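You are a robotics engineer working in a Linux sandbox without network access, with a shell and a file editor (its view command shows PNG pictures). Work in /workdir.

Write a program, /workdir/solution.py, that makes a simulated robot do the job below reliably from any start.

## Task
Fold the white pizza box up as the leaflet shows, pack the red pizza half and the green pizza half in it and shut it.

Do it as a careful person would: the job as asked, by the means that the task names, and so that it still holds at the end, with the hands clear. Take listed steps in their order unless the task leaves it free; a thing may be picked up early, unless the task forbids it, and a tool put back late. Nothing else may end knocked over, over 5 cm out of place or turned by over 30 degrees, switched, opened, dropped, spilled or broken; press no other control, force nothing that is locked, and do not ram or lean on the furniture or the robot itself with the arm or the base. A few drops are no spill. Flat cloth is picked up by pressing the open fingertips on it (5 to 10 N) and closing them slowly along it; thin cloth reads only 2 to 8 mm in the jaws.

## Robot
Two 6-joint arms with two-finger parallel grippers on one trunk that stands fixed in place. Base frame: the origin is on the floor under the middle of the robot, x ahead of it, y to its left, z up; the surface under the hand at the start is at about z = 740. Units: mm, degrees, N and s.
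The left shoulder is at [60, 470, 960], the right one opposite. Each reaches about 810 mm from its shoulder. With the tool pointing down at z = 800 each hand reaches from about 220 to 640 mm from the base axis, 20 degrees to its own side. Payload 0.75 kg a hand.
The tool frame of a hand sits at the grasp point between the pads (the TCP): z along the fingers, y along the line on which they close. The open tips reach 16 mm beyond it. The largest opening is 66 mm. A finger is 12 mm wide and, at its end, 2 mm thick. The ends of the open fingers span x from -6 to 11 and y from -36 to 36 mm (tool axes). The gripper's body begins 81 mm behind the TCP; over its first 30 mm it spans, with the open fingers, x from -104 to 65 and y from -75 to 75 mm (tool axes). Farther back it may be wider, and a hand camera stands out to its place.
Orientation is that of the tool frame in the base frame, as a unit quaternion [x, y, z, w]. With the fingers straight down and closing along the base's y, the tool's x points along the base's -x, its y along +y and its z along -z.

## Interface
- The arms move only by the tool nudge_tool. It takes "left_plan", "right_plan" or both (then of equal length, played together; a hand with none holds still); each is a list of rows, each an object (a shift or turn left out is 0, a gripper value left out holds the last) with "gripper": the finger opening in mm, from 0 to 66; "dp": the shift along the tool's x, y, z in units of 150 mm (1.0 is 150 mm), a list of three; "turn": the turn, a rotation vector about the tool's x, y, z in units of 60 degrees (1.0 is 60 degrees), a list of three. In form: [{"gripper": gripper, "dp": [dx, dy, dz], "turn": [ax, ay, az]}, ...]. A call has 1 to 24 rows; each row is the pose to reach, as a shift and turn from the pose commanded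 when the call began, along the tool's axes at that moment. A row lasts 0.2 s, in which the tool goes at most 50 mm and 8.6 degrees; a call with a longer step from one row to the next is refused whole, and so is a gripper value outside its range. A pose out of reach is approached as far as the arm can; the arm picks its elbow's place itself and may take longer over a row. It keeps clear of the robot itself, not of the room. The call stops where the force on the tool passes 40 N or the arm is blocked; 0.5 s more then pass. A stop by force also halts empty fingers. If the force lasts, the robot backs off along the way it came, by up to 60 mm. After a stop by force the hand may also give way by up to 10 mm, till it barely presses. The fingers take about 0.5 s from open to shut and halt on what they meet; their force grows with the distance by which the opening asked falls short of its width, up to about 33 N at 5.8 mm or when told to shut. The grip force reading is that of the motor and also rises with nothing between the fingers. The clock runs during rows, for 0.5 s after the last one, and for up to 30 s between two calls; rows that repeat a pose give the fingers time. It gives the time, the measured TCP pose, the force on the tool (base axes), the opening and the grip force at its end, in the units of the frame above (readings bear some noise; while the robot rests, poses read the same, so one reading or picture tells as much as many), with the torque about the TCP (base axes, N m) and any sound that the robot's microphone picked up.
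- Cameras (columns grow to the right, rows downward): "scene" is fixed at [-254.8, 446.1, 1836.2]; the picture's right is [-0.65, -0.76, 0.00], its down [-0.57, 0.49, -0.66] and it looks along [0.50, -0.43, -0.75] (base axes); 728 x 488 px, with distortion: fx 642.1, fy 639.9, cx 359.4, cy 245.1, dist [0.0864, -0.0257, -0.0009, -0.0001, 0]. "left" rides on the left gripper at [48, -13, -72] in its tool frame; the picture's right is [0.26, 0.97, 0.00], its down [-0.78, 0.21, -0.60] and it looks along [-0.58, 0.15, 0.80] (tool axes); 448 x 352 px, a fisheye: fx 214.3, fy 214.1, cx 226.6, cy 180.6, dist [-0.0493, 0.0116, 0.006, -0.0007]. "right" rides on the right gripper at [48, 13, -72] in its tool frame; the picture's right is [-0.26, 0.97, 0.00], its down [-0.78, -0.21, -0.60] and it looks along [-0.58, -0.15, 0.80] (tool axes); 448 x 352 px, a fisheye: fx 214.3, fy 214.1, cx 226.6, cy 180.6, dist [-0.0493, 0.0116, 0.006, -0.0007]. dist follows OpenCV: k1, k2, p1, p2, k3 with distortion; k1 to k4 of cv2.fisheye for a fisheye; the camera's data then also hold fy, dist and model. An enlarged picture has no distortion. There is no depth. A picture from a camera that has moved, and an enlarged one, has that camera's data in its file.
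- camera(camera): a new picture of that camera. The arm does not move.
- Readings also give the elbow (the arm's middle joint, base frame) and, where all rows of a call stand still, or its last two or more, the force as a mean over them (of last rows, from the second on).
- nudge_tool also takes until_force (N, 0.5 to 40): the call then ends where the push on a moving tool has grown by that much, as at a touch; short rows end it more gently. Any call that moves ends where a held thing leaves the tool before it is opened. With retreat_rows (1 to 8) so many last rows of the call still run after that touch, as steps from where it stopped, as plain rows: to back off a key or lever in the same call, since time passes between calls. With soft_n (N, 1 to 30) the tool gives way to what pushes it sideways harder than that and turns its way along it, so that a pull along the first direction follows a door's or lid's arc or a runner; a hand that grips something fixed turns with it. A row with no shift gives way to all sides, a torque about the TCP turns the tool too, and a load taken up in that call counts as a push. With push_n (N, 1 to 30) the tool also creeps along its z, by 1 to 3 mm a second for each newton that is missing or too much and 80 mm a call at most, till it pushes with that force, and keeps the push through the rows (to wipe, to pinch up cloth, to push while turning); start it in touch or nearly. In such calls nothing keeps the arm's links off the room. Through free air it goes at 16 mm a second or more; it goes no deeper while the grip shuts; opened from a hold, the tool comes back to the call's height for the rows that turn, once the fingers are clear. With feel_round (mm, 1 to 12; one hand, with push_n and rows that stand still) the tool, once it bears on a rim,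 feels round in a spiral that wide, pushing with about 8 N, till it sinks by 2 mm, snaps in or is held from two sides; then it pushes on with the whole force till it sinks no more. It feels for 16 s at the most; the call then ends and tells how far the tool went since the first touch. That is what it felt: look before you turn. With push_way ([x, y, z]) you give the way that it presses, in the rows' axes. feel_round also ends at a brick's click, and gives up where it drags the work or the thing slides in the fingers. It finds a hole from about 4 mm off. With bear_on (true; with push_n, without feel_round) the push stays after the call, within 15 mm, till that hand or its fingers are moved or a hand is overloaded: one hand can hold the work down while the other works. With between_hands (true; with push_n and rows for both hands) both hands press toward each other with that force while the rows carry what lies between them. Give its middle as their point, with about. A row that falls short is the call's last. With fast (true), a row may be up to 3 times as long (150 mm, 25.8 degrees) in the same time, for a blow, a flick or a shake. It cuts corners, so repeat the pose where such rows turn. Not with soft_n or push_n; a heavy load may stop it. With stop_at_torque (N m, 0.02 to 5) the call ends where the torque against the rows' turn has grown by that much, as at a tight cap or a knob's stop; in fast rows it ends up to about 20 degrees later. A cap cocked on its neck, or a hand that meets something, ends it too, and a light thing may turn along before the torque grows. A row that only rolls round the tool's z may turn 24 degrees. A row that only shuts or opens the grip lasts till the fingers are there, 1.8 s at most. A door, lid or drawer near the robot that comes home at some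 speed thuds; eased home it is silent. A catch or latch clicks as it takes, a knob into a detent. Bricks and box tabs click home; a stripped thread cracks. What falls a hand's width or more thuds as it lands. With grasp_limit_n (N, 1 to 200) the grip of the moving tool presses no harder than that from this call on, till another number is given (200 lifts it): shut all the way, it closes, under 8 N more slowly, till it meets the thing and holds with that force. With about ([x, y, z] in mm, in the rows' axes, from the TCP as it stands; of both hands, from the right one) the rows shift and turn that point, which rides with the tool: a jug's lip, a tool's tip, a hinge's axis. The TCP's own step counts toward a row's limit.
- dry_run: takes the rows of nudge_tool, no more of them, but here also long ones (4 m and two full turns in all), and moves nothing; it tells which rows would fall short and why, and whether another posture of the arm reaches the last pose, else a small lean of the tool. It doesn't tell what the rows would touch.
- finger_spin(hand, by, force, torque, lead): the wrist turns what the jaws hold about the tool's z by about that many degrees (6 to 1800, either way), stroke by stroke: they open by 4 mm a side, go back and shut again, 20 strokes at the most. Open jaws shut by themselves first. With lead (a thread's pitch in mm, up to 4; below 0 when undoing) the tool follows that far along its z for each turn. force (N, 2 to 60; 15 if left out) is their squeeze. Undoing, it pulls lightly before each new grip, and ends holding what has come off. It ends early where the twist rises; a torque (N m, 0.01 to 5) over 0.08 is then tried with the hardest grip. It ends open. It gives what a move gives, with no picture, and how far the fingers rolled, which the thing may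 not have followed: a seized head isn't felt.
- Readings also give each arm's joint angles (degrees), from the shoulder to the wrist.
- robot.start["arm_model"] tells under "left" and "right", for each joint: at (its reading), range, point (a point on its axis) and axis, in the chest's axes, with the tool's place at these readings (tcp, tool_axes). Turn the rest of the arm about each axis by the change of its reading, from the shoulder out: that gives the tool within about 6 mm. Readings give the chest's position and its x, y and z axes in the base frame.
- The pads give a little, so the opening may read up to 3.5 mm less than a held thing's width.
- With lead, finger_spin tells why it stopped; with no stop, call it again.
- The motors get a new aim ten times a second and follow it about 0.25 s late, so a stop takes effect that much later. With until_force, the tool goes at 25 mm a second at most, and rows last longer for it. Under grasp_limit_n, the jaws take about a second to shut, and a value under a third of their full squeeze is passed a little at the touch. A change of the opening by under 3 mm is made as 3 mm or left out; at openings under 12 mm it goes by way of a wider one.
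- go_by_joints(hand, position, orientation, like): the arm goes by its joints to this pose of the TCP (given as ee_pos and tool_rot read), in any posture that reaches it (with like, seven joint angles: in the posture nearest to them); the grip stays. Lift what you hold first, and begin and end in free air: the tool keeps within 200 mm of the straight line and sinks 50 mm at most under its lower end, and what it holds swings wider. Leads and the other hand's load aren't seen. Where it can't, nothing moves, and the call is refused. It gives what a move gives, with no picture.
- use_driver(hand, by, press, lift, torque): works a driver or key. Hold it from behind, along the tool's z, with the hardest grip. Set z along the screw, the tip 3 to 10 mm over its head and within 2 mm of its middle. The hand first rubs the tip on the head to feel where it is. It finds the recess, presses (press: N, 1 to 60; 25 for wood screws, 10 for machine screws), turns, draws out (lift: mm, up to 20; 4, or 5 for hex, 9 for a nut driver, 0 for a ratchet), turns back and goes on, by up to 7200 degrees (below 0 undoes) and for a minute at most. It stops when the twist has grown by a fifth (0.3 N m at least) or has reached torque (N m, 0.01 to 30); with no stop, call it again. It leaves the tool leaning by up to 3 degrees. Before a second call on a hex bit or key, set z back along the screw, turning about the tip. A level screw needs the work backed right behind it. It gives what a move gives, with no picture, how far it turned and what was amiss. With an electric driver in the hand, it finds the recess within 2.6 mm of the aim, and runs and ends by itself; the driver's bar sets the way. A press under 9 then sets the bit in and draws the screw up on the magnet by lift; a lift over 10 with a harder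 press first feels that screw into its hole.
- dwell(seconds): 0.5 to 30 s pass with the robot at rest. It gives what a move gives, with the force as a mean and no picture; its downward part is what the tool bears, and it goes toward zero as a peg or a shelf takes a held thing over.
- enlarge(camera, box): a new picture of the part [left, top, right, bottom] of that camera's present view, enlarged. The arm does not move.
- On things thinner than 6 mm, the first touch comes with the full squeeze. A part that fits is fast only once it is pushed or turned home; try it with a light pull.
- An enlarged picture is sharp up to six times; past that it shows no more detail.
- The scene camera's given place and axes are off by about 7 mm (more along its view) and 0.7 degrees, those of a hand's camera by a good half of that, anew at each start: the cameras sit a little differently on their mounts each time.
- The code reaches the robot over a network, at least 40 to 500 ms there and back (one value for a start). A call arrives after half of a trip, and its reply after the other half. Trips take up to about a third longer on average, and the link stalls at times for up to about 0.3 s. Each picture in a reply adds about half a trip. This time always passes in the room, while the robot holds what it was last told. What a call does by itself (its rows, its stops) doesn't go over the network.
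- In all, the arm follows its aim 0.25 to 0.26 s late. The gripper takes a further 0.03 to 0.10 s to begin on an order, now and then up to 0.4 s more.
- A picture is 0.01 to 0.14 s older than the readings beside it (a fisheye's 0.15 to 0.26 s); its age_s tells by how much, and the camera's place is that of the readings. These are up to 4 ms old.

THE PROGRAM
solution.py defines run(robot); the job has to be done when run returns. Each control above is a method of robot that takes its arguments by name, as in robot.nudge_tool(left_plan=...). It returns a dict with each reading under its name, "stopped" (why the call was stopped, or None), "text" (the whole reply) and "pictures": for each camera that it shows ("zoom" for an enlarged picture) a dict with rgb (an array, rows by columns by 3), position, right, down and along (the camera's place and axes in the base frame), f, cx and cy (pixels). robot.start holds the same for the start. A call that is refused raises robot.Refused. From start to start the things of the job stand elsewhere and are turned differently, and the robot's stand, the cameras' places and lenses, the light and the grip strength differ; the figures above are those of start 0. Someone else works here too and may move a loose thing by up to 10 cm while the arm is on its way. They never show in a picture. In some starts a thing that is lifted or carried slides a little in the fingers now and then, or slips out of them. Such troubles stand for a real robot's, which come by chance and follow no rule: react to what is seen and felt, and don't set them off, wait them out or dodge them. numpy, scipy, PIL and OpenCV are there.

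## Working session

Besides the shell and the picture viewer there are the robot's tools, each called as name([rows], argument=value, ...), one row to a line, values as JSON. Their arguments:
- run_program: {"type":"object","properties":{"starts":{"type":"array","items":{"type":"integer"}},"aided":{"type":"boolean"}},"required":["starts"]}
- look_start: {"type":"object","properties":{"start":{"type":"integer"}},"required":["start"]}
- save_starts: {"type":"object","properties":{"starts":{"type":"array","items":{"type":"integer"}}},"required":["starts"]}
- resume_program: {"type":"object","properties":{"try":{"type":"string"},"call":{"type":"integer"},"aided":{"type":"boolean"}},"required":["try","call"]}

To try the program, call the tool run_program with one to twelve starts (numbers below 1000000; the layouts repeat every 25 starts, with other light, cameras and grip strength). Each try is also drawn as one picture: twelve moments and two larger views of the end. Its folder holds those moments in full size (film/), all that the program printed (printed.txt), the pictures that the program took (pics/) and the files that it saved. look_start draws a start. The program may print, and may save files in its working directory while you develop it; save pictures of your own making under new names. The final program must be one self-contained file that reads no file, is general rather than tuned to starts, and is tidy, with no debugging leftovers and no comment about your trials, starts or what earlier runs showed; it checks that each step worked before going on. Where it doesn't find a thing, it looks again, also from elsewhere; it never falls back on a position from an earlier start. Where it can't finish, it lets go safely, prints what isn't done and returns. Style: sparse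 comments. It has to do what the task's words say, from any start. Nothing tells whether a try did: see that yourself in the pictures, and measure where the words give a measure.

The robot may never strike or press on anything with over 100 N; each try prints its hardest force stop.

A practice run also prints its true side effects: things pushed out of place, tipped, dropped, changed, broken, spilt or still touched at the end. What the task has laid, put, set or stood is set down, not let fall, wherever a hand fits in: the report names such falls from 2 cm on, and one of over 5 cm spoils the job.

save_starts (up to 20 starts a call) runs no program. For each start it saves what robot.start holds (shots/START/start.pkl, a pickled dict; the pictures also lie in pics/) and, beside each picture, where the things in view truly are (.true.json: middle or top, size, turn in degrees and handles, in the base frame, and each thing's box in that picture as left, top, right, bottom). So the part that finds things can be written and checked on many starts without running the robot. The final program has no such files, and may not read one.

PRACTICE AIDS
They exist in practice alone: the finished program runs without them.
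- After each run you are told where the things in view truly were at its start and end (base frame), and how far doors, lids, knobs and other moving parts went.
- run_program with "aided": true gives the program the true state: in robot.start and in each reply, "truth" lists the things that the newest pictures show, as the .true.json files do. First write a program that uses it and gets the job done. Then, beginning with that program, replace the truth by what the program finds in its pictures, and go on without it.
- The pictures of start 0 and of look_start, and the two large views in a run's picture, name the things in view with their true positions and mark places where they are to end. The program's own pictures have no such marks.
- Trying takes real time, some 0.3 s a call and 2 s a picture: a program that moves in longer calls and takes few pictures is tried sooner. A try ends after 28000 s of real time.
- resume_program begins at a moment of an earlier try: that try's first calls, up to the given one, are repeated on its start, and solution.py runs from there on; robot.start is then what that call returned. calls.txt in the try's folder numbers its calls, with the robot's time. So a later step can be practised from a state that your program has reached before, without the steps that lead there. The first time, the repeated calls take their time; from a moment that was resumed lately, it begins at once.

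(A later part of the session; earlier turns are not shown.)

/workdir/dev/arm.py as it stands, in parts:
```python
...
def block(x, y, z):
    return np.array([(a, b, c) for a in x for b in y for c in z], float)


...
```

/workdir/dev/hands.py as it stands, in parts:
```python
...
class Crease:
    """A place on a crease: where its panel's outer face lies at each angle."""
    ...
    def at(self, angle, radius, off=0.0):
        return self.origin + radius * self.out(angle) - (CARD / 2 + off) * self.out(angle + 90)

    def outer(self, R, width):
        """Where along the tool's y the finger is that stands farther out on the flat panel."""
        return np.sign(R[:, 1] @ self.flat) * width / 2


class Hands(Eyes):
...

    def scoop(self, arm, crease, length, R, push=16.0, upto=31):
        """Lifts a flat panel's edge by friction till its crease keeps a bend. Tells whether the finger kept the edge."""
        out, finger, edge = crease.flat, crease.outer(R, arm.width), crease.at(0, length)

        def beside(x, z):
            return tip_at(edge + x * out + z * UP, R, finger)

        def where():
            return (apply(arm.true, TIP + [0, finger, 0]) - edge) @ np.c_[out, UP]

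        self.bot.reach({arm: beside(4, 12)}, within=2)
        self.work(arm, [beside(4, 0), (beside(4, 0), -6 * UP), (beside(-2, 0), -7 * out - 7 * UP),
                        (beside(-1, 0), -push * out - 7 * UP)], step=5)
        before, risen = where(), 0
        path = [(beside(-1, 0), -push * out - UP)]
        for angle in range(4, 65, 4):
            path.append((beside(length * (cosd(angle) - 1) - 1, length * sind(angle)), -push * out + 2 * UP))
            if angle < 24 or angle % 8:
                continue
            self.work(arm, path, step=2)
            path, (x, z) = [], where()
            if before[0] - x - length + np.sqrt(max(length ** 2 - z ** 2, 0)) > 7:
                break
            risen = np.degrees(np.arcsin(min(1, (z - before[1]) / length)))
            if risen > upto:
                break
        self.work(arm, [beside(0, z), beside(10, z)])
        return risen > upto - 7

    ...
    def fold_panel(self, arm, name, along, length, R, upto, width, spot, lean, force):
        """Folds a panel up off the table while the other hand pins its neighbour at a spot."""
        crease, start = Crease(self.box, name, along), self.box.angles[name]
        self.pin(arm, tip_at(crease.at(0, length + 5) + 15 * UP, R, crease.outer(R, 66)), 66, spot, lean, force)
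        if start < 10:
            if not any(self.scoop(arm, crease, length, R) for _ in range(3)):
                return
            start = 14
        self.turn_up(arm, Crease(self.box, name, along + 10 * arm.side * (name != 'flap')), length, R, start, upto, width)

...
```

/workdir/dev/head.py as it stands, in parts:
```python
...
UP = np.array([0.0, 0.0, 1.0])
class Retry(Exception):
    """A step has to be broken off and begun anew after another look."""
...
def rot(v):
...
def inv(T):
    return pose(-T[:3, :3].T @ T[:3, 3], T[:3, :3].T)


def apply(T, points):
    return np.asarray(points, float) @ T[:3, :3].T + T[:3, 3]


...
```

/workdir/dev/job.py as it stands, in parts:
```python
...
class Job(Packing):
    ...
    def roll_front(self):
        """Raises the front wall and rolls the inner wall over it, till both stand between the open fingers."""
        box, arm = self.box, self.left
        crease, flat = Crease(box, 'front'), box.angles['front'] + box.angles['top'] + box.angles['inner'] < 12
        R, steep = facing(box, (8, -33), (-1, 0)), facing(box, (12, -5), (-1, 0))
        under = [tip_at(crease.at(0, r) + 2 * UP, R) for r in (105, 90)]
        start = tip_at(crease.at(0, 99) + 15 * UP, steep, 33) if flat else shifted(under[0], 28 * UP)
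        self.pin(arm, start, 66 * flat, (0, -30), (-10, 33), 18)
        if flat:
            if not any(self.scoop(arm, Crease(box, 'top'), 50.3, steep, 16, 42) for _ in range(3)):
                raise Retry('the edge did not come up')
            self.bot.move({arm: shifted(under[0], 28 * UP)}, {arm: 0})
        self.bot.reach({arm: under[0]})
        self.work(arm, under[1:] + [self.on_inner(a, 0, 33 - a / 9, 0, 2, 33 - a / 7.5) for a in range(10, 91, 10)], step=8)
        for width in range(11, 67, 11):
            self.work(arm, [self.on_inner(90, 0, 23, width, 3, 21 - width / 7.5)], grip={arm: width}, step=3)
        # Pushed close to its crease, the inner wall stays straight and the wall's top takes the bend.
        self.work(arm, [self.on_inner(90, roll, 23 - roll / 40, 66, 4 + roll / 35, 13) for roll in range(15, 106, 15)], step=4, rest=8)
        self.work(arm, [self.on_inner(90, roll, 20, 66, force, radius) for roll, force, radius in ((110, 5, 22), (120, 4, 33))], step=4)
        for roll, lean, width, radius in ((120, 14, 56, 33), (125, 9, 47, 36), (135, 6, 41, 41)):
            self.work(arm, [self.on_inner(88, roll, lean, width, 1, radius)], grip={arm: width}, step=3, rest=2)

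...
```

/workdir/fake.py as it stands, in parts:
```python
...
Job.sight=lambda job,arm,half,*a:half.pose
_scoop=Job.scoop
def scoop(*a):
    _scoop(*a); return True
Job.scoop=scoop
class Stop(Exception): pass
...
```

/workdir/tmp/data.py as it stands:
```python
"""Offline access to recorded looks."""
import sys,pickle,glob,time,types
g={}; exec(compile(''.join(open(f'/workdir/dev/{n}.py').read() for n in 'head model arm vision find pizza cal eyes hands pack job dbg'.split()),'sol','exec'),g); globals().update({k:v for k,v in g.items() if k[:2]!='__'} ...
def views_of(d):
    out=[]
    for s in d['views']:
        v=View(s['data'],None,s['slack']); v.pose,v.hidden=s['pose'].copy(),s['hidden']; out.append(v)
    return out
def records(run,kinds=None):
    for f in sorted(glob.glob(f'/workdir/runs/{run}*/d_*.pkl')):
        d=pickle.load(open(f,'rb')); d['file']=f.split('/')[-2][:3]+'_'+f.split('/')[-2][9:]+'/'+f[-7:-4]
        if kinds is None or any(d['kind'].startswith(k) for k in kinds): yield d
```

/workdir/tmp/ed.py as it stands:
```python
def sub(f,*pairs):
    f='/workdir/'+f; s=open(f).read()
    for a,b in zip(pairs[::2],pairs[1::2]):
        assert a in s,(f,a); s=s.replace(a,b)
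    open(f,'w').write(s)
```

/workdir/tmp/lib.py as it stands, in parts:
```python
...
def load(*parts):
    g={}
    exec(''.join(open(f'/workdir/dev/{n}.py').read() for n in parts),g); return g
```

resume_program(try="068_start212", call=254, aided=true)

```text
start 212: the program ran to its end; ended at 466 s after 37 calls; force stops 0; side effects: none; picture: runs/071_start212/film.png
truly, at the start (base frame, mm): white pizza box middle [371.0, -109.0, 741.0], turned 179.0 degrees; red pizza half middle [589.0, 130.0, 756.0], turned 96.0 degrees; white pizza box inside top [371.0, -110.0, 743.0], turned 179.0 degrees; green pizza half middle [597.0, 40.0, 756.0], turned -84.0 degrees; white pizza box back wall middle [369.0, -201.0, 741.0], turned to -0.0 degrees (shut 90.0, open 0.0); white pizza box right back ear middle [270.0, -198.0, 741.0], turned to 0.0 degrees (shut 90.0, open 0.0); white pizza box right side middle [272.0, -106.0, 741.0], turned to -0.0 degrees (shut 90.0, open 0.0); white pizza box inner wall middle [375.0, 34.0, 741.0], turned to 0.0 degrees (shut 90.0, open 0.0); white pizza box wall top middle [374.0, 9.0, 741.0], turned to -0.0 degrees (shut 90.0, open 0.0); white pizza box lid middle [367.0, -287.0, 741.0], turned to 0.0 degrees (shut 90.0, open 0.0); white pizza box right front ear middle [274.0, -12.0, 741.0], turned to -0.0 degrees (shut 90.0, open 0.0); white pizza box right lid wing middle [278.0, -288.0, 741.0], turned to 0.0 degrees (shut 90.0, open 0.0); white pizza box front wall middle [373.0, -17.0, 741.0], turned to -0.0 degrees (shut 90.0, open 0.0); white pizza box left back ear middle [468.0, -202.0, 741.0], turned to 0.0 degrees (shut 90.0, open 0.0); white pizza box left side middle [470.0, -111.0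, 741.0], turned to -0.0 degrees (shut 90.0, open 0.0); white pizza box left lid wing middle [456.0, -292.0, 741.0], turned to 0.0 degrees (shut 90.0, open 0.0)
truly, at the end (base frame, mm): white pizza box middle [377.0, 28.0, 742.0], turned -179.0 degrees; red pizza half middle [589.0, 130.0, 756.0], turned 96.0 degrees; white pizza box inside top [377.0, 27.0, 743.0], turned -179.0 degrees; green pizza half middle [597.0, 40.0, 756.0], turned -84.0 degrees; white pizza box right front ear middle [329.0, 92.0, 763.0], turned to 92.6 degrees (shut 90.0, open 0.0); white pizza box left front ear middle [423.0, 96.0, 763.0], turned to 89.4 degrees (shut 90.0, open 0.0); white pizza box right side middle [302.0, 27.0, 764.0], turned to 92.0 degrees (shut 90.0, open 0.0); white pizza box front wall middle [375.0, 120.0, 742.0], turned to 0.2 degrees (shut 90.0, open 0.0); white pizza box wall top middle [375.0, 146.0, 742.0], turned to 0.2 degrees (shut 90.0, open 0.0); white pizza box lid middle [382.0, -150.0, 741.0], turned to 0.0 degrees (shut 90.0, open 0.0); white pizza box right lid wing middle [293.0, -155.0, 742.0], turned to 0.1 degrees (shut 90.0, open 0.0); white pizza box right back ear middle [329.0, -38.0, 763.0], turned to 90.7 degrees (shut 90.0, open 0.0); white pizza box inner wall middle [374.0, 172.0, 742.0], turned to 0.3 degrees (shut 90.0, open 0.0); white pizza box back wall middle [380.0, -63.0, 742.0], turned to -0.0 degrees (shut 90.0, open 0.0); white pizza box lid flap middle [384.0, -232.0, 742.0], turned to 0.1 degrees (shut 90.0, open 0.0); white pizza box left side middle [453.0, 30.0, 764.0], turned to 91.9 degrees (shut 90.0, open 0.0)
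truly, parts that move: white pizza box back wall turns from 90 (shut) to 0 (open) degrees: -0 at the start, -0 to -0 on the way, -0 at the end; white pizza box right back ear turns from 90 (shut) to 0 (open) degrees: 0 at the start, 0 to 90.7 on the way, 90.7 at the end; white pizza box right side turns from 90 (shut) to 0 (open) degrees: -0 at the start, -0 to 92 on the way, 92 at the end; white pizza box inner wall turns from 90 (shut) to 0 (open) degrees: 0 at the start, 0 to 0.3 on the way, 0.3 at the end; white pizza box wall top turns from 90 (shut) to 0 (open) degrees: -0 at the start, -0 to 0.2 on the way, 0.2 at the end; white pizza box lid turns from 90 (shut) to 0 (open) degrees: 0 at the start, 0 to 0.1 on the way, 0 at the end; white pizza box right front ear turns from 90 (shut) to 0 (open) degrees: -0 at the start, -0 to 92.6 on the way, 92.6 at the end; white pizza box right lid wing turns from 90 (shut) to 0 (open) degrees: 0 at the start, 0 to 0.1 on the way, 0.1 at the end
resume 27 407.9 408.1
front: the edge did not come up
31 front =2 sideL=90 c0 ;
```

```bash
cd /workdir && python3 tmp/log.py 071 front 255-266 | cut -c1-220; python3 tmp/log.py 071 front -r 285-310 | cut -c1-200
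```

```text
255 hover:999      | l tip 100 23 75 err -2 -1 0 P 0 0 0 F -9 8 1 w0 | r tip -96 -19 77 err -1 1 2 P 0 0 0 F -3 -8 1 w0 || 1 -0 
258 square:1438    | l tip 101 23 40 err -1 -1 2 P 0 0 0 F 1 -1 2 w0 | r tip -95 -17 43 err 0 3 4 P 0 0 0 F 1 2 2 w0 || 1 -0 
259 square:1438    | l tip 101 22 39 err 0 -1 1 P 0 0 0 F -3 1 2 w0 | r tip -94 -18 41 err 1 3 2 P 0 0 0 F 0 1 3 w0 || 1 -0 
260 square:1438    | r tip -95 -19 40 err 0 1 1 P 0 0 0 F 2 2 0 w0 || 1 -0 
261 square:1439    | l tip 86 26 31 err -0 2 -7 P -4 0 0 F 12 -5 3 w0 | r tip -80 -22 40 err 1 -2 1 P 4 -0 0 F -7 -7 -0 w0 || 0 -1 sideL=92 sideR=92
262 square:1440    | l tip 100 26 36 err -2 3 -2 P 0 0 0 F -7 5 2 w0 | r tip -96 -21 37 err -0 -0 -2 P 0 0 0 F 5 8 -4 w0 || 1 -0 
263 hover:998      | r tip -96 -21 72 err -1 -1 -4 P 0 0 0 F -1 -1 -4 w0 | l tip 101 26 68 err -0 2 -7 P 0 0 0 F 1 -1 -6 w0 || 1 -0 
264 hover:999      | r tip 1 -28 73 err 2 -2 -2 P 0 0 0 F -7 -7 2 w0 | l tip 5 136 73 err 1 1 -2 P 0 0 0 F 7 -6 -3 w66 || 1 -0 
285 scoop:1182     | l tip 5 142 34 err 0 0 -2 P 0 0 0 F 6 -7 -5 w66 || 2 -0 
286 release:1148   | l tip 5 142 35 err 0 0 -1 P 0 0 0 F 7 -4 -5 w66 || 1 -1 
287 hover:998      | l tip 3 141 90 err -1 -1 -4 P 0 0 0 F -0 -1 -5 w66 || 1 -1 
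288 hover:999      | l tip -40 79 213 err -0 -1 -2 P 0 0 0 F 1 1 -6 w66 || 1 -1 
289 withdraw:1011  | l tip -40 79 213 err 0 -1 -2 P 0 0 0 F 5 -7 -0 w66 || 1 -1 
```

```bash
cd /workdir && python3 tmp/log.py 071 front -r 264-286 | cut -c1-200; echo; python3 tmp/log.py 070 front -r 255-270 | cut -c1-200
```

```text
264 hover:999      | l tip 5 136 73 err 1 1 -2 P 0 0 0 F 7 -6 -3 w66 || 1 -0 
267 pin:1139       || 1 -0 
268 pin:1139       || 1 -0 
269 pin:1139       || 1 -0 
270 pin:1139       || 1 -0 
271 pin:1141       || 2 -0 
272 pin:1142       | l tip 5 136 18 err 0 1 -1 P 0 0 0 F 1 0 4 w66 || 2 -0 
274 scoop:1166     | l tip 4 137 18 err -0 2 -1 P 0 0 0 F 3 -3 -4 w66 || 2 -0 
275 scoop:1167     | l tip 0 131 5 err -4 0 -2 P 0 -16 -8 F -3 15 -1 w66 || 2 -0 
276 scoop:1175     | l tip -5 100 36 err -10 -26 9 P 0 -16 1 F 0 1 -5 w66 || 2 -0 
277 scoop:1182     | l tip 4 140 34 err -1 -1 -2 P 0 0 0 F 6 -6 -4 w66 || 2 -0 
278 scoop:1166     | l tip 4 136 19 err -0 0 -0 P 0 0 0 F -3 5 2 w66 || 2 -0 
279 scoop:1167     | l tip 1 131 4 err -4 0 -3 P 0 -16 -8 F -1 12 -2 w66 || 2 -0 
280 scoop:1175     | l tip -4 100 36 err -9 -27 9 P 0 -16 1 F -0 1 -5 w66 || 2 -0 
281 scoop:1182     | l tip 2 141 34 err -2 -0 -2 P 0 0 0 F 4 -6 -5 w66 || 2 -0 
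282 scoop:1166     | l tip 3 136 19 err -2 1 0 P 0 0 0 F -4 6 3 w66 || 2 -0 
283 scoop:1167     | l tip 1 131 4 err -3 0 -3 P 0 -16 -8 F 0 12 -2 w66 || 2 -0 
284 scoop:1175     | l tip -4 100 36 err -9 -26 9 P 0 -16 1 F -0 1 -6 w66 || 2 -0 
285 scoop:1182     | l tip 5 142 34 err 0 0 -2 P 0 0 0 F 6 -7 -5 w66 || 2 -0 
286 release:1148   | l tip 5 142 35 err 0 0 -1 P 0 0 0 F 7 -4 -5 w66 || 1 -1 

255 hover:999      | l tip 4 134 75 err -1 -1 0 P 0 0 0 F 2 -0 3 w66 || 1 -0 
258 pin:1139       || 1 -0 
259 pin:1139       || 1 -0 
260 pin:1139       || 1 -0 
261 pin:1141       || 1 -0 
262 pin:1142       | l tip 2 136 19 err -2 1 -0 P 0 0 0 F 0 -0 4 w66 || 1 -0 
263 pin:1142       | l tip 4 136 19 err -0 1 0 P 0 0 0 F -3 5 3 w66 || 1 -0 
265 scoop:1166     | l tip 4 136 19 err -1 0 -0 P 0 0 0 F -5 5 2 w66 || 1 -0 
266 scoop:1167     | l tip 0 130 5 err -4 -0 -2 P 0 -16 -8 F -3 14 -2 w66 || 1 -0 
267 scoop:1175     | l tip 4 123 30 err -1 -3 3 P 0 -16 1 F -3 14 -3 w66 || 2 -2 inner=13 top=14 front=3
268 scoop:1175     | l tip 3 111 43 err -1 -12 10 P 0 -16 1 F -4 12 1 w66 || 2 -2 inner=15 top=37 front=-0
269 scoop:1182     | l tip 6 140 42 err 1 -2 -1 P 0 0 0 F 6 -6 -4 w66 || 2 -2 inner=0 top=14
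270 roll_front:1448 | l tip 4 172 32 err 1 -0 0 P 0 0 0 F 1 -1 3 w0 || 2 -2 
```

```bash
cd /workdir && cat > tmp/t_scoop.py <<'E'
import sys,pickle,glob,numpy as np
np.set_printoptions(precision=1,suppress=True,linewidth=250)
sys.path.insert(0,'tmp'); from data import *
for f in sorted(sum([glob.glob(f'/workdir/runs/{r}*/log.pkl') for r in sys.argv[1:] if r[0]!='-'],[])):
    L=[e for e in pickle.load(open(f,'rb')) if e['name']=='nudge_tool']; s=f.split('/')[-2]; A={}
    for i,e in enumerate(L):
        if not e['where'].startswith('scoop') or 'arms' not in e: continue
        h='right' if e['now'][:4] in('wing','flap') else 'left'; a=e['arms'].get(h)
        if a is not None and a['push'][2]<-6.5:
            b=[x for x in L[i+1:i+3] if 'arms' in x][0]['arms'][h]; ok=np.linalg.norm((b['tip']-b['goal'])[:2])<15
            low=apply(a['true'],block((-1.4,8.2),(-33,33),[16.5]))[:,2].min()-740
            if '-a' in sys.argv or e['now']=='front' or not ok: s+=f" | {e['now']} {'ok' if ok else 'SLIP'} z{low:.1f} F{np.linalg.norm(a['force'][:2]):.0f},{a['force'][2]:.0f}"
    print(s)
E
python3 tmp/t_scoop.py 066 067 068 069 070 071
```

```text
066_start206 | front ok z-0.5 F10,-3
066_start219
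067_start203 | front ok z-0.0 F9,-4 | front ok z-1.0 F12,-1
067_start210 | front ok z-1.5 F12,-3 | front ok z-2.2 F11,-3
067_start213 | front ok z0.6 F16,-1
067_start219 | front ok z0.6 F15,-2 | front ok z0.5 F14,-4
068_start200 | front ok z-0.7 F12,-3
068_start201 | front ok z0.4 F15,-1
068_start202 | front ok z2.3 F17,2
068_start204 | front ok z-1.6 F9,-4
068_start207 | front ok z-1.7 F9,-5
068_start208 | front ok z-2.2 F14,-3
068_start212 | front ok z0.2 F11,-0
068_start219 | front ok z0.1 F15,-3
069_start212 | front ok z0.5 F12,-3
070_start212 | front ok z1.3 F14,-2
071_start212 | front SLIP z1.2 F15,-1 | front SLIP z0.5 F12,-2 | front SLIP z0.2 F12,-2
```

```bash
cd /workdir && python3 - <<'E'
import sys; sys.path.insert(0,'tmp')
from data import *
np.set_printoptions(precision=2,suppress=True,linewidth=250)
for r,ns in(('069',range(265,270)),('070',range(264,268)),('071',range(272,281))):
    L=pickle.load(open(glob.glob(f'runs/{r}*/log.pkl')[0],'rb'))
    for e in L:
        if e['n'] in ns and 'left' in e.get('arms',{}):
            a=e['arms']['left']; T=inv(e['truth'][0])@a['true']
            print(r,e['n'],'low',apply(T,[8.2,33,16.5]),'y',T[:3,1]*57.3,'q',a['q'].round(1),'lag',a['aimq']-a['q']-a['sag'],'bias',a['bias'],'F',a['force'].round())
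E
```

```text
069 265 low [ -3.56 168.26  15.2 ] y [-0.26 57.1  -4.75] q [ 45.6  29.1 108.9  -8.9  30.2  53.4] lag [-0.28  0.66 -0.54  0.1  -0.55 -0.16] bias [ 0.08  0.06 -0.14  0.17 -0.31 -0.16] F [-5.  5.  3.]
069 267 low [ -3.75 166.88  14.39] y [-0.77 57.05 -5.28] q [ 45.6  29.1 109.2  -8.8  29.5  53.8] lag [-0.43 -0.63  0.12  0.31 -0.02 -0.08] bias [ 0.05  0.06 -0.11  0.2  -0.39 -0.1 ] F [ 4. -6. -4.]
069 268 low [ -6.27 162.82   0.51] y [-0.5  57.11 -4.68] q [ 46.2  31.6 108.   -9.2  29.2  54.6] lag [ 2.81 -0.75 -1.09  0.76 -1.37  0.31] bias [-0.    0.02 -0.11  0.19 -0.21 -0.17] F [-0. 12. -3.]
069 269 low [ -4.49 156.35  26.26] y [-0.19 57.1  -4.83] q [ 46.7  28.5 106.8  -8.1  33.   53.5] lag [ 2.73 -1.11 -1.31  0.55 -1.72  0.26] bias [-0.    0.02 -0.11  0.19 -0.21 -0.17] F [-4. 13. -3.]
070 265 low [ -4.13 168.92  14.83] y [-0.79 57.07 -5.05] q [ 45.6  29.  109.2  -9.1  29.9  54.2] lag [-0.13  0.73 -0.79  0.54 -0.02 -0.89] bias [ 0.09  0.1  -0.17  0.14 -0.26 -0.05] F [-6.  5.  2.]
070 266 low [ -7.69 163.15   1.27] y [-0.86 57.11 -4.6 ] q [ 46.4  31.5 108.1  -9.4  29.3  55.3] lag [ 2.74 -0.48 -1.48  0.96 -1.35 -0.3 ] bias [ 0.06  0.13 -0.26  0.2  -0.17 -0.15] F [-4. 14. -2.]
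070 267 low [ -7.66 157.75  25.96] y [-1.29 57.08 -4.85] q [ 46.9  28.7 106.6  -8.6  32.9  54.1] lag [ 2.66 -1.13 -1.4   1.04 -1.5  -0.26] bias [ 0.06  0.13 -0.26  0.2  -0.17 -0.15] F [-3. 14. -3.]
071 272 low [ -0.95 168.97  14.59] y [ 0.39 57.1  -4.79] q [ 45.4  29.2 108.8  -8.7  30.3  53.3] lag [ 0.48  0.62  0.46 -0.18 -0.51  0.67] bias [ 0.06  0.13  0.04  0.09 -0.17  0.03] F [1. 0. 4.]
071 274 low [ -1.57 170.39  14.57] y [ 0.37 57.11 -4.67] q [ 45.4  29.2 108.8  -8.7  30.4  53.4] lag [ 0.55 -0.59  0.48 -0.19 -0.68  0.65] bias [ 0.09  0.06  0.12  0.08 -0.3   0.09] F [ 3. -3. -4.]
071 275 low [ -5.76 163.67   1.19] y [ 0.16 57.11 -4.72] q [ 46.5  31.4 108.2  -9.4  29.1  55.3] lag [ 2.8  -0.41 -1.34  0.82 -1.31  0.06] bias [ 0.14  0.03  0.13  0.06 -0.41  0.14] F [-3. 15. -1.]
071 276 low [-10.17 133.36  30.83] y [ 2.54 56.76 -7.43] q [ 49.3  28.3 106.2  -7.8  31.1  54.4] lag [ 0.42 -0.76 -0.75  0.1   0.13 -0.19] bias [ 0.14  0.03  0.13  0.06 -0.41  0.14] F [ 0.  1. -5.]
071 277 low [ -2.14 173.26  30.2 ] y [ 0.3  57.06 -5.24] q [ 45.1  26.5 109.7  -7.9  31.7  52.4] lag [-0.28 -0.85  0.46  0.05 -0.15 -0.28] bias [ 0.14  0.03  0.13  0.06 -0.41  0.14] F [ 6. -6. -4.]
071 278 low [ -1.8  168.91  14.83] y [ 0.2  57.08 -5.05] q [ 45.6  29.1 109.   -9.   29.9  54.1] lag [ 0.4   0.63 -0.44  0.09 -0.29  0.01] bias [ 0.14  0.03  0.13  0.06 -0.41  0.14] F [-3.  5.  2.]
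071 279 low [ -5.14 163.86   0.54] y [ 0.13 57.12 -4.49] q [ 46.4  31.6 107.9  -9.4  29.4  55.3] lag [ 2.89 -0.58 -1.14  0.87 -1.5  -0.03] bias [ 0.13  0.05  0.03  0.11 -0.3   0.05] F [-1. 12. -2.]
071 280 low [ -8.97 132.76  31.16] y [ 2.63 56.79 -7.19] q [ 49.3  28.4 105.7  -7.9  31.5  54.4] lag [ 0.41 -0.83 -0.35  0.25 -0.15 -0.28] bias [ 0.13  0.05  0.03  0.11 -0.3   0.05] F [-0.  1. -5.]
```

```bash
cd /workdir
python3 - <<'E'
import sys; sys.path.insert(0,'tmp')
from ed import sub
sub('dev/hands.py','''    def scoop(self, arm, crease, length, R, push=16.0, upto=31):
        """Lifts a flat panel's edge by friction till its crease keeps a bend. Tells whether the finger kept the edge."""
        out, finger, edge = crease.flat, crease.outer(R, arm.width), crease.at(0, length)
''','''    def scoop(self, arm, crease, length, R, upto=31):
        """Lifts a flat panel's edge by friction till its crease keeps a bend, or breaks the step off."""
        # The hand is twisted a little, so that the fingertip's lowest corner meets the edge first.
        way = np.sign(np.cross(UP, R[:, 2]) @ crease.flat) * UP
        if not any(self.lift_edge(arm, crease, length, rot(way * np.radians(twist)) @ R, upto) for twist in (3, 6, 1)):
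            raise Retry('the edge did not come up')

    def lift_edge(self, arm, crease, length, R, upto, push=16.0):
        out, finger, edge = crease.flat, crease.outer(R, arm.width), crease.at(0, length)
''','''            if not any(self.scoop(arm, crease, length, R) for _ in range(3)):
                return
''','''            self.scoop(arm, crease, length, R)
''')
sub('dev/job.py','''            if not any(self.scoop(arm, Crease(box, 'top'), 50.3, steep, 16, 42) for _ in range(3)):
                raise Retry('the edge did not come up')
''','''            self.scoop(arm, Crease(box, 'top'), 50.3, steep, 42)
''')
sub('fake.py','_scoop=Job.scoop','_scoop=Job.lift_edge','Job.scoop=scoop','Job.lift_edge=scoop')
sub('tmp/t_scoop.py',"startswith('scoop')","startswith(('scoop','lift_edge'))")
E
./mk @068_start212/27 @068_start204/27 @068_start219/32 @068_start202/58 @068_start202/61 @068_start208/17 @068_start208/51 @068_start200/23 "STOP='front'" >/dev/null
```

```text
(no output)
```

resume_program(try="068_start212", call=254, aided=true)

```text
start 212: the program ran to its end; ended at 488 s after 50 calls; force stops 0; side effects: none; picture: runs/072_start212/film.png
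truly, at the start (base frame, mm): white pizza box middle [371.0, -109.0, 741.0], turned 179.0 degrees; red pizza half middle [589.0, 130.0, 756.0], turned 96.0 degrees; white pizza box inside top [371.0, -110.0, 743.0], turned 179.0 degrees; green pizza half middle [597.0, 40.0, 756.0], turned -84.0 degrees; white pizza box back wall middle [369.0, -201.0, 741.0], turned to -0.0 degrees (shut 90.0, open 0.0); white pizza box right back ear middle [270.0, -198.0, 741.0], turned to 0.0 degrees (shut 90.0, open 0.0); white pizza box right side middle [272.0, -106.0, 741.0], turned to -0.0 degrees (shut 90.0, open 0.0); white pizza box inner wall middle [375.0, 34.0, 741.0], turned to 0.0 degrees (shut 90.0, open 0.0); white pizza box wall top middle [374.0, 9.0, 741.0], turned to -0.0 degrees (shut 90.0, open 0.0); white pizza box lid middle [367.0, -287.0, 741.0], turned to 0.0 degrees (shut 90.0, open 0.0); white pizza box right front ear middle [274.0, -12.0, 741.0], turned to -0.0 degrees (shut 90.0, open 0.0); white pizza box right lid wing middle [278.0, -288.0, 741.0], turned to 0.0 degrees (shut 90.0, open 0.0); white pizza box front wall middle [373.0, -17.0, 741.0], turned to -0.0 degrees (shut 90.0, open 0.0); white pizza box left back ear middle [468.0, -202.0, 741.0], turned to 0.0 degrees (shut 90.0, open 0.0); white pizza box left side middle [470.0, -111.0, 741.0], turned to -0.0 degrees (shut 90.0, open 0.0); white pizza box left lid wing middle [456.0, -292.0, 741.0], turned to 0.0 degrees (shut 90.0, open 0.0)
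truly, at the end (base frame, mm): white pizza box middle [379.0, 28.0, 742.0], turned -179.0 degrees; red pizza half middle [589.0, 130.0, 756.0], turned 96.0 degrees; white pizza box inside top [379.0, 26.0, 743.0], turned -179.0 degrees; green pizza half middle [597.0, 40.0, 756.0], turned -84.0 degrees; white pizza box wall top middle [378.0, 94.0, 787.0], turned to 78.8 degrees (shut 90.0, open 0.0); white pizza box inner wall middle [378.0, 90.0, 766.0], turned to 100.1 degrees (shut 90.0, open 0.0); white pizza box front wall middle [378.0, 97.0, 764.0], turned to 89.5 degrees (shut 90.0, open 0.0); white pizza box right side middle [303.0, 26.0, 764.0], turned to 91.7 degrees (shut 90.0, open 0.0); white pizza box lid middle [382.0, -150.0, 742.0], turned to -0.0 degrees (shut 90.0, open 0.0); white pizza box right lid wing middle [293.0, -155.0, 742.0], turned to 0.1 degrees (shut 90.0, open 0.0); white pizza box right back ear middle [330.0, -38.0, 763.0], turned to 90.7 degrees (shut 90.0, open 0.0); white pizza box back wall middle [381.0, -64.0, 742.0], turned to 0.0 degrees (shut 90.0, open 0.0); white pizza box lid flap middle [384.0, -232.0, 742.0], turned to 0.1 degrees (shut 90.0, open 0.0); white pizza box left side middle [455.0, 29.0, 764.0], turned to 91.7 degrees (shut 90.0, open 0.0); white pizza box left back ear middle [431.0, -37.0, 763.0], turned to 89.1 degrees (shut 90.0, open 0.0); white pizza box left lid wing middle [471.0, -152.0, 742.0], turned to 0.1 degrees (shut 90.0, open 0.0)
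truly, parts that move: white pizza box back wall turns from 90 (shut) to 0 (open) degrees: -0 at the start, -0 to -0 on the way, 0 at the end; white pizza box right back ear turns from 90 (shut) to 0 (open) degrees: 0 at the start, 0 to 90.7 on the way, 90.7 at the end; white pizza box right side turns from 90 (shut) to 0 (open) degrees: -0 at the start, -0 to 92 on the way, 91.7 at the end; white pizza box inner wall turns from 90 (shut) to 0 (open) degrees: 0 at the start, 0 to 107.7 on the way, 100.1 at the end; white pizza box wall top turns from 90 (shut) to 0 (open) degrees: -0 at the start, -0 to 98.2 on the way, 78.8 at the end; white pizza box lid turns from 90 (shut) to 0 (open) degrees: 0 at the start, 0 to 0.1 on the way, -0 at the end; white pizza box right front ear turns from 90 (shut) to 0 (open) degrees: -0 at the start, -0 to 92.6 on the way, 89.6 at the end; white pizza box right lid wing turns from 90 (shut) to 0 (open) degrees: 0 at the start, 0 to 0.1 on the way, 0.1 at the end
resume 27 407.9 408.1
31 front =90 top=91 inner=91 sideL=91 c0  !top:79>91 inner:100>91;
```

```bash
cd /workdir && python3 tmp/log.py 072 front -r 274-310 | cut -c1-200
```

```text
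274 lift_edge:1181 | l tip 4 123 31 err -2 -3 3 P 0 -16 1 F -4 15 -2 w66 || 3 -1 
275 lift_edge:1181 | l tip 4 110 44 err -2 -13 11 P 0 -16 1 F -3 10 2 w66 || 3 -2 inner=31 top=26 front=-0
276 lift_edge:1188 | l tip 6 140 44 err -0 -1 -0 P 0 0 0 F 5 -7 -4 w66 || 3 -2 inner=11 top=8
277 roll_front:1464 | l tip 4 174 31 err 0 1 -1 P 0 0 0 F 1 -1 3 w0 || 3 -2 
278 roll_front:1465 | l tip 4 174 3 err 1 1 -1 P 0 0 0 F -3 2 4 w0 || 3 -2 
279 roll_front:1465 | l tip 4 173 3 err 0 0 -1 P 0 0 0 F 1 -2 2 w0 || 3 -2 
280 roll_front:1466 | l tip 1 70 76 err 1 -0 1 P 0 -2 0 F -5 8 3 w0 || 3 -2 inner=23 top=19 front=74
281 roll_front:1468 | l tip -0 72 73 err -0 -4 2 P 0 -3 0 F 3 -2 0 w11 || 3 -2 inner=20 top=16 front=81
282 roll_front:1468 | l tip -1 76 71 err -1 -5 4 P 0 -3 0 F 5 -6 -2 w22 || 3 -2 
283 roll_front:1468 | l tip -2 81 67 err -2 -5 3 P 0 -3 0 F 2 -2 4 w33 || 3 -1 front=83
284 roll_front:1468 | l tip -2 87 63 err -2 -4 3 P 0 -3 0 F 1 -2 4 w44 || 3 -1 inner=18 top=15
285 roll_front:1468 | l tip -1 90 60 err -1 -6 3 P 0 -3 0 F 1 -1 3 w55 || 3 -1 front=85
286 roll_front:1468 | l tip -2 96 55 err -2 -5 2 P 0 -3 0 F 1 -2 5 w66 || 3 -1 
287 roll_front:1470 | l tip -1 82 29 err -1 2 -4 P -0 2 -7 F -4 3 7 w66 || 3 -1 top=97 front=88 inner=26
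288 roll_front:1471 | l tip -0 67 18 err -0 3 -1 P 0 2 -3 F -5 6 6 w66 || 3 -1 inner=28 fearR=90
289 roll_front:1473 | l tip -0 61 26 err -0 0 0 P -0 0 -1 F -4 6 3 w56 || 3 -1 inner=23
290 roll_front:1473 | l tip 1 55 26 err 1 -0 1 P 0 1 -1 F -3 6 4 w47 || 3 -1 inner=25
291 roll_front:1473 | l tip 1 51 20 err 1 -2 3 P 0 1 -1 F -4 7 6 w41 || 3 -1 inner=32 top=98
292 fold_front:1492 | l tip 1 53 12 err 1 -2 3 P 0 1 -1 F -4 5 6 w34 || 3 -1 inner=46
293 fold_front:1498 | l tip 2 57 11 err 2 -0 2 P 0 0 0 F 6 -6 0 w26 || 3 -2 inner=57
294 fold_front:1498 | l tip 2 63 11 err 2 4 2 P 0 0 3 F 1 -0 1 w10 || 3 -2 inner=108 front=90 top=70
295 fold_front:1503 | l tip 2 64 10 err 2 -2 1 P 0 0 -25 F 3 -6 32 w9 || 4 -2 inner=105 top=75
296 fold_front:1504 | l tip 1 65 10 err 1 -1 1 P 0 0 0 F 3 -3 -4 w9 || 3 -1 
297 fold_front:1506 | l tip -1 66 9 err -1 -0 -0 P 0 0 0 F 5 -8 -4 w66 || 3 -1 inner=101 top=78
298 fold_front:1507 | l tip -1 67 66 err -1 1 -3 P 0 0 0 F -1 -0 -5 w66 || 3 -1 
299 release:1148   | l tip -1 67 68 err -1 1 -1 P 0 0 0 F 6 -8 -3 w66 || 3 -1 
300 hover:998      | l tip -2 67 123 err -2 1 -3 P 0 0 0 F -1 -1 -4 w66 || 3 -1 
301 hover:999      | l tip -40 79 214 err 0 -1 -1 P 0 0 0 F 7 -8 1 w66 || 3 -1 
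302 withdraw:1011  | l tip -40 79 214 err 0 -1 -1 P 0 0 0 F 6 -9 0 w66 || 3 -1 
```

```bash
cd /workdir && ./mk @068_start212/27 @068_start204/27 @068_start219/32 @068_start202/58 @068_start202/61 @068_start208/17 @068_start208/51 @068_start200/23 "STOP='top'" >/dev/null
```

```text
(no output)
```

resume_program(try="068_start202", call=572, aided=true)

```text
start 202: the program ran to its end; ended at 1081 s after 26 calls; force stops 0; side effects: none; picture: runs/073_start202/film.png
truly, at the start (base frame, mm): white pizza box middle [411.0, 93.0, 741.0], turned 173.0 degrees; red pizza half middle [598.0, -167.0, 756.0], turned -90.0 degrees; white pizza box inside top [411.0, 91.0, 743.0], turned 173.0 degrees; green pizza half middle [597.0, -77.0, 756.0], turned 90.0 degrees; white pizza box lid flap middle [378.0, -165.0, 741.0], turned to 0.0 degrees (shut 90.0, open 0.0); white pizza box lid middle [389.0, -84.0, 741.0], turned to -0.0 degrees (shut 90.0, open 0.0); white pizza box left lid wing middle [476.0, -98.0, 741.0], turned to 0.0 degrees (shut 90.0, open 0.0); white pizza box right side middle [313.0, 105.0, 741.0], turned to -0.0 degrees (shut 90.0, open 0.0); white pizza box right lid wing middle [300.0, -76.0, 741.0], turned to 0.0 degrees (shut 90.0, open 0.0); white pizza box right front ear middle [325.0, 199.0, 741.0], turned to -0.0 degrees (shut 90.0, open 0.0); white pizza box back wall middle [400.0, 2.0, 741.0], turned to -0.0 degrees (shut 90.0, open 0.0); white pizza box front wall middle [423.0, 184.0, 741.0], turned to -0.0 degrees (shut 90.0, open 0.0); white pizza box right back ear middle [302.0, 15.0, 741.0], turned to 0.0 degrees (shut 90.0, open 0.0); white pizza box wall top middle [426.0, 209.0, 741.0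], turned to -0.0 degrees (shut 90.0, open 0.0); white pizza box left back ear middle [498.0, -10.0, 741.0], turned to 0.0 degrees (shut 90.0, open 0.0); white pizza box inner wall middle [429.0, 235.0, 741.0], turned to -0.0 degrees (shut 90.0, open 0.0)
truly, at the end (base frame, mm): white pizza box middle [333.0, 10.0, 741.0], turned 179.0 degrees; white pizza box inside top [333.0, 9.0, 743.0], turned 179.0 degrees; white pizza box wall top middle [335.0, 76.0, 787.0], turned to 88.7 degrees (shut 90.0, open 0.0); white pizza box front wall middle [335.0, 80.0, 764.0], turned to 89.3 degrees (shut 90.0, open 0.0); white pizza box inner wall middle [335.0, 72.0, 764.0], turned to 90.4 degrees (shut 90.0, open 0.0); white pizza box lid middle [333.0, 3.0, 783.0], turned to 95.6 degrees (shut 90.0, open 0.0); white pizza box lid flap middle [334.0, 68.0, 762.0], turned to 83.9 degrees (shut 90.0, open 0.0); white pizza box right lid wing middle [261.0, 7.0, 766.0], turned to 89.4 degrees (shut 90.0, open 0.0); white pizza box right side middle [257.0, 12.0, 764.0], turned to 90.2 degrees (shut 90.0, open 0.0); white pizza box back wall middle [331.0, -60.0, 764.0], turned to 87.4 degrees (shut 90.0, open 0.0); white pizza box left side middle [410.0, 8.0, 764.0], turned to 90.0 degrees (shut 90.0, open 0.0); toy serving board middle [597.0, -120.0, 744.0], turned 90.0 degrees; parasol canopy middle [398.0, -485.0, 760.0], turned -90.0 degrees
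truly, parts that move: white pizza box lid flap turns from 90 (shut) to 0 (open) degrees: 0 at the start, 0 to 102.5 on the way, 83.9 at the end; white pizza box lid turns from 90 (shut) to 0 (open) degrees: -0 at the start, -0.1 to 95.6 on the way, 95.6 at the end; white pizza box left lid wing turns from 90 (shut) to 0 (open) degrees: 0 at the start, 0 to 154.6 on the way, 89.3 at the end; white pizza box right side turns from 90 (shut) to 0 (open) degrees: -0 at the start, -0 to 155.7 on the way, 90.2 at the end; white pizza box right lid wing turns from 90 (shut) to 0 (open) degrees: 0 at the start, 0 to 154.2 on the way, 89.4 at the end; white pizza box right front ear turns from 90 (shut) to 0 (open) degrees: -0 at the start, -62.5 to 156.4 on the way, 89.6 at the end; white pizza box back wall turns from 90 (shut) to 0 (open) degrees: -0 at the start, -0.6 to 90.6 on the way, 87.4 at the end; white pizza box front wall turns from 90 (shut) to 0 (open) degrees: -0 at the start, -0 to 90.7 on the way, 89.3 at the end
resume 58 1028.9 1029.7
61 lid back=87 =97 flap=84 ; The box is folded, packed and shut.
```

resume_program(try="068_start208", call=501, aided=true)

```text
start 208: the program ran to its end; ended at 1155 s after 158 calls; force stops 0; side effects: none; picture: runs/074_start208/film.png
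truly, at the start (base frame, mm): white pizza box middle [348.0, -19.0, 741.0], turned -161.0 degrees; red pizza half middle [603.0, -25.0, 756.0], turned 90.0 degrees; white pizza box inside top [348.0, -20.0, 743.0], turned -161.0 degrees; green pizza half middle [603.0, -115.0, 756.0], turned -90.0 degrees; white pizza box left front ear middle [410.0, 103.0, 741.0], turned to -0.0 degrees (shut 90.0, open 0.0); white pizza box inner wall middle [300.0, 116.0, 741.0], turned to 0.0 degrees (shut 90.0, open 0.0); white pizza box wall top middle [309.0, 92.0, 741.0], turned to -0.0 degrees (shut 90.0, open 0.0); white pizza box front wall middle [317.0, 68.0, 741.0], turned to -0.0 degrees (shut 90.0, open 0.0); white pizza box left side middle [441.0, 14.0, 741.0], turned to -0.0 degrees (shut 90.0, open 0.0); white pizza box right back ear middle [284.0, -137.0, 741.0], turned to 0.0 degrees (shut 90.0, open 0.0); white pizza box back wall middle [378.0, -105.0, 741.0], turned to -0.0 degrees (shut 90.0, open 0.0); white pizza box right front ear middle [223.0, 37.0, 741.0], turned to -0.0 degrees (shut 90.0, open 0.0); white pizza box right lid wing middle [324.0, -219.0, 741.0], turned to 0.0 degrees (shut 90.0, open 0.0); white pizza box lid middle [407.0, -187.0, 741.0], turned to -0.0 degrees (shut 90.0, open 0.0); white pizza box right side middle [254.0, -52.0, 741.0], turned to -0.0 degrees (shut 90.0, open 0.0); white pizza box left back ear middle [471.0, -72.0, 741.0], turned to 0.0 degrees (shut 90.0, open 0.0)
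truly, at the end (base frame, mm): white pizza box middle [328.0, 9.0, 741.0], turned 179.0 degrees; white pizza box inside top [328.0, 7.0, 743.0], turned 179.0 degrees; white pizza box wall top middle [329.0, 75.0, 787.0], turned to 87.4 degrees (shut 90.0, open 0.0); white pizza box lid middle [328.0, 1.0, 785.0], turned to 94.0 degrees (shut 90.0, open 0.0); white pizza box lid flap middle [329.0, 66.0, 766.0], turned to 85.6 degrees (shut 90.0, open 0.0); white pizza box front wall middle [329.0, 78.0, 764.0], turned to 89.4 degrees (shut 90.0, open 0.0); white pizza box inner wall middle [329.0, 71.0, 765.0], turned to 91.7 degrees (shut 90.0, open 0.0); white pizza box right lid wing middle [256.0, 5.0, 768.0], turned to 90.2 degrees (shut 90.0, open 0.0); white pizza box right side middle [251.0, 10.0, 764.0], turned to 89.9 degrees (shut 90.0, open 0.0); white pizza box back wall middle [327.0, -62.0, 764.0], turned to 87.3 degrees (shut 90.0, open 0.0); white pizza box left side middle [405.0, 7.0, 764.0], turned to 89.7 degrees (shut 90.0, open 0.0); toy serving board middle [598.0, -63.0, 744.0], turned -90.0 degrees; parasol canopy middle [398.0, -535.0, 760.0], turned -90.0 degrees
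truly, parts that move: white pizza box left front ear turns from 90 (shut) to 0 (open) degrees: -0 at the start, -73.9 to 154.4 on the way, 89.6 at the end; white pizza box inner wall turns from 90 (shut) to 0 (open) degrees: 0 at the start, -0.1 to 108.7 on the way, 91.7 at the end; white pizza box wall top turns from 90 (shut) to 0 (open) degrees: -0 at the start, -0 to 94.9 on the way, 87.4 at the end; white pizza box front wall turns from 90 (shut) to 0 (open) degrees: -0 at the start, -0 to 90.5 on the way, 89.4 at the end; white pizza box left side turns from 90 (shut) to 0 (open) degrees: -0 at the start, -0 to 159.3 on the way, 89.7 at the end; white pizza box right back ear turns from 90 (shut) to 0 (open) degrees: 0 at the start, -69.2 to 159.1 on the way, 89.4 at the end; white pizza box back wall turns from 90 (shut) to 0 (open) degrees: -0 at the start, -0.5 to 90.6 on the way, 87.3 at the end; white pizza box right front ear turns from 90 (shut) to 0 (open) degrees: -0 at the start, -69.3 to 160.4 on the way, 89.6 at the end
resume 51 892.1 892.6
red: the red half is not where it was
54 red  [241. -26. 109.] ; 57 red  [  2.  -3. 179.] ; 59 aside  [  37.   -3. -179.] ;    stop 597 pack:1372 row 7 (right hand): the held thing left the tool; the c
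green: stopped in row 7 (right hand): the held thing left the tool; the commanded pose is now the measured one
61 green  [  37.   -2. -179.] [ 268. -113.  -86.] ; 64 green  [  37.   -3. -179.] [-36.  -1.   0.] ; 67 lid back=87 =97 flap=84 ; The box is folded, packed and shut.
```

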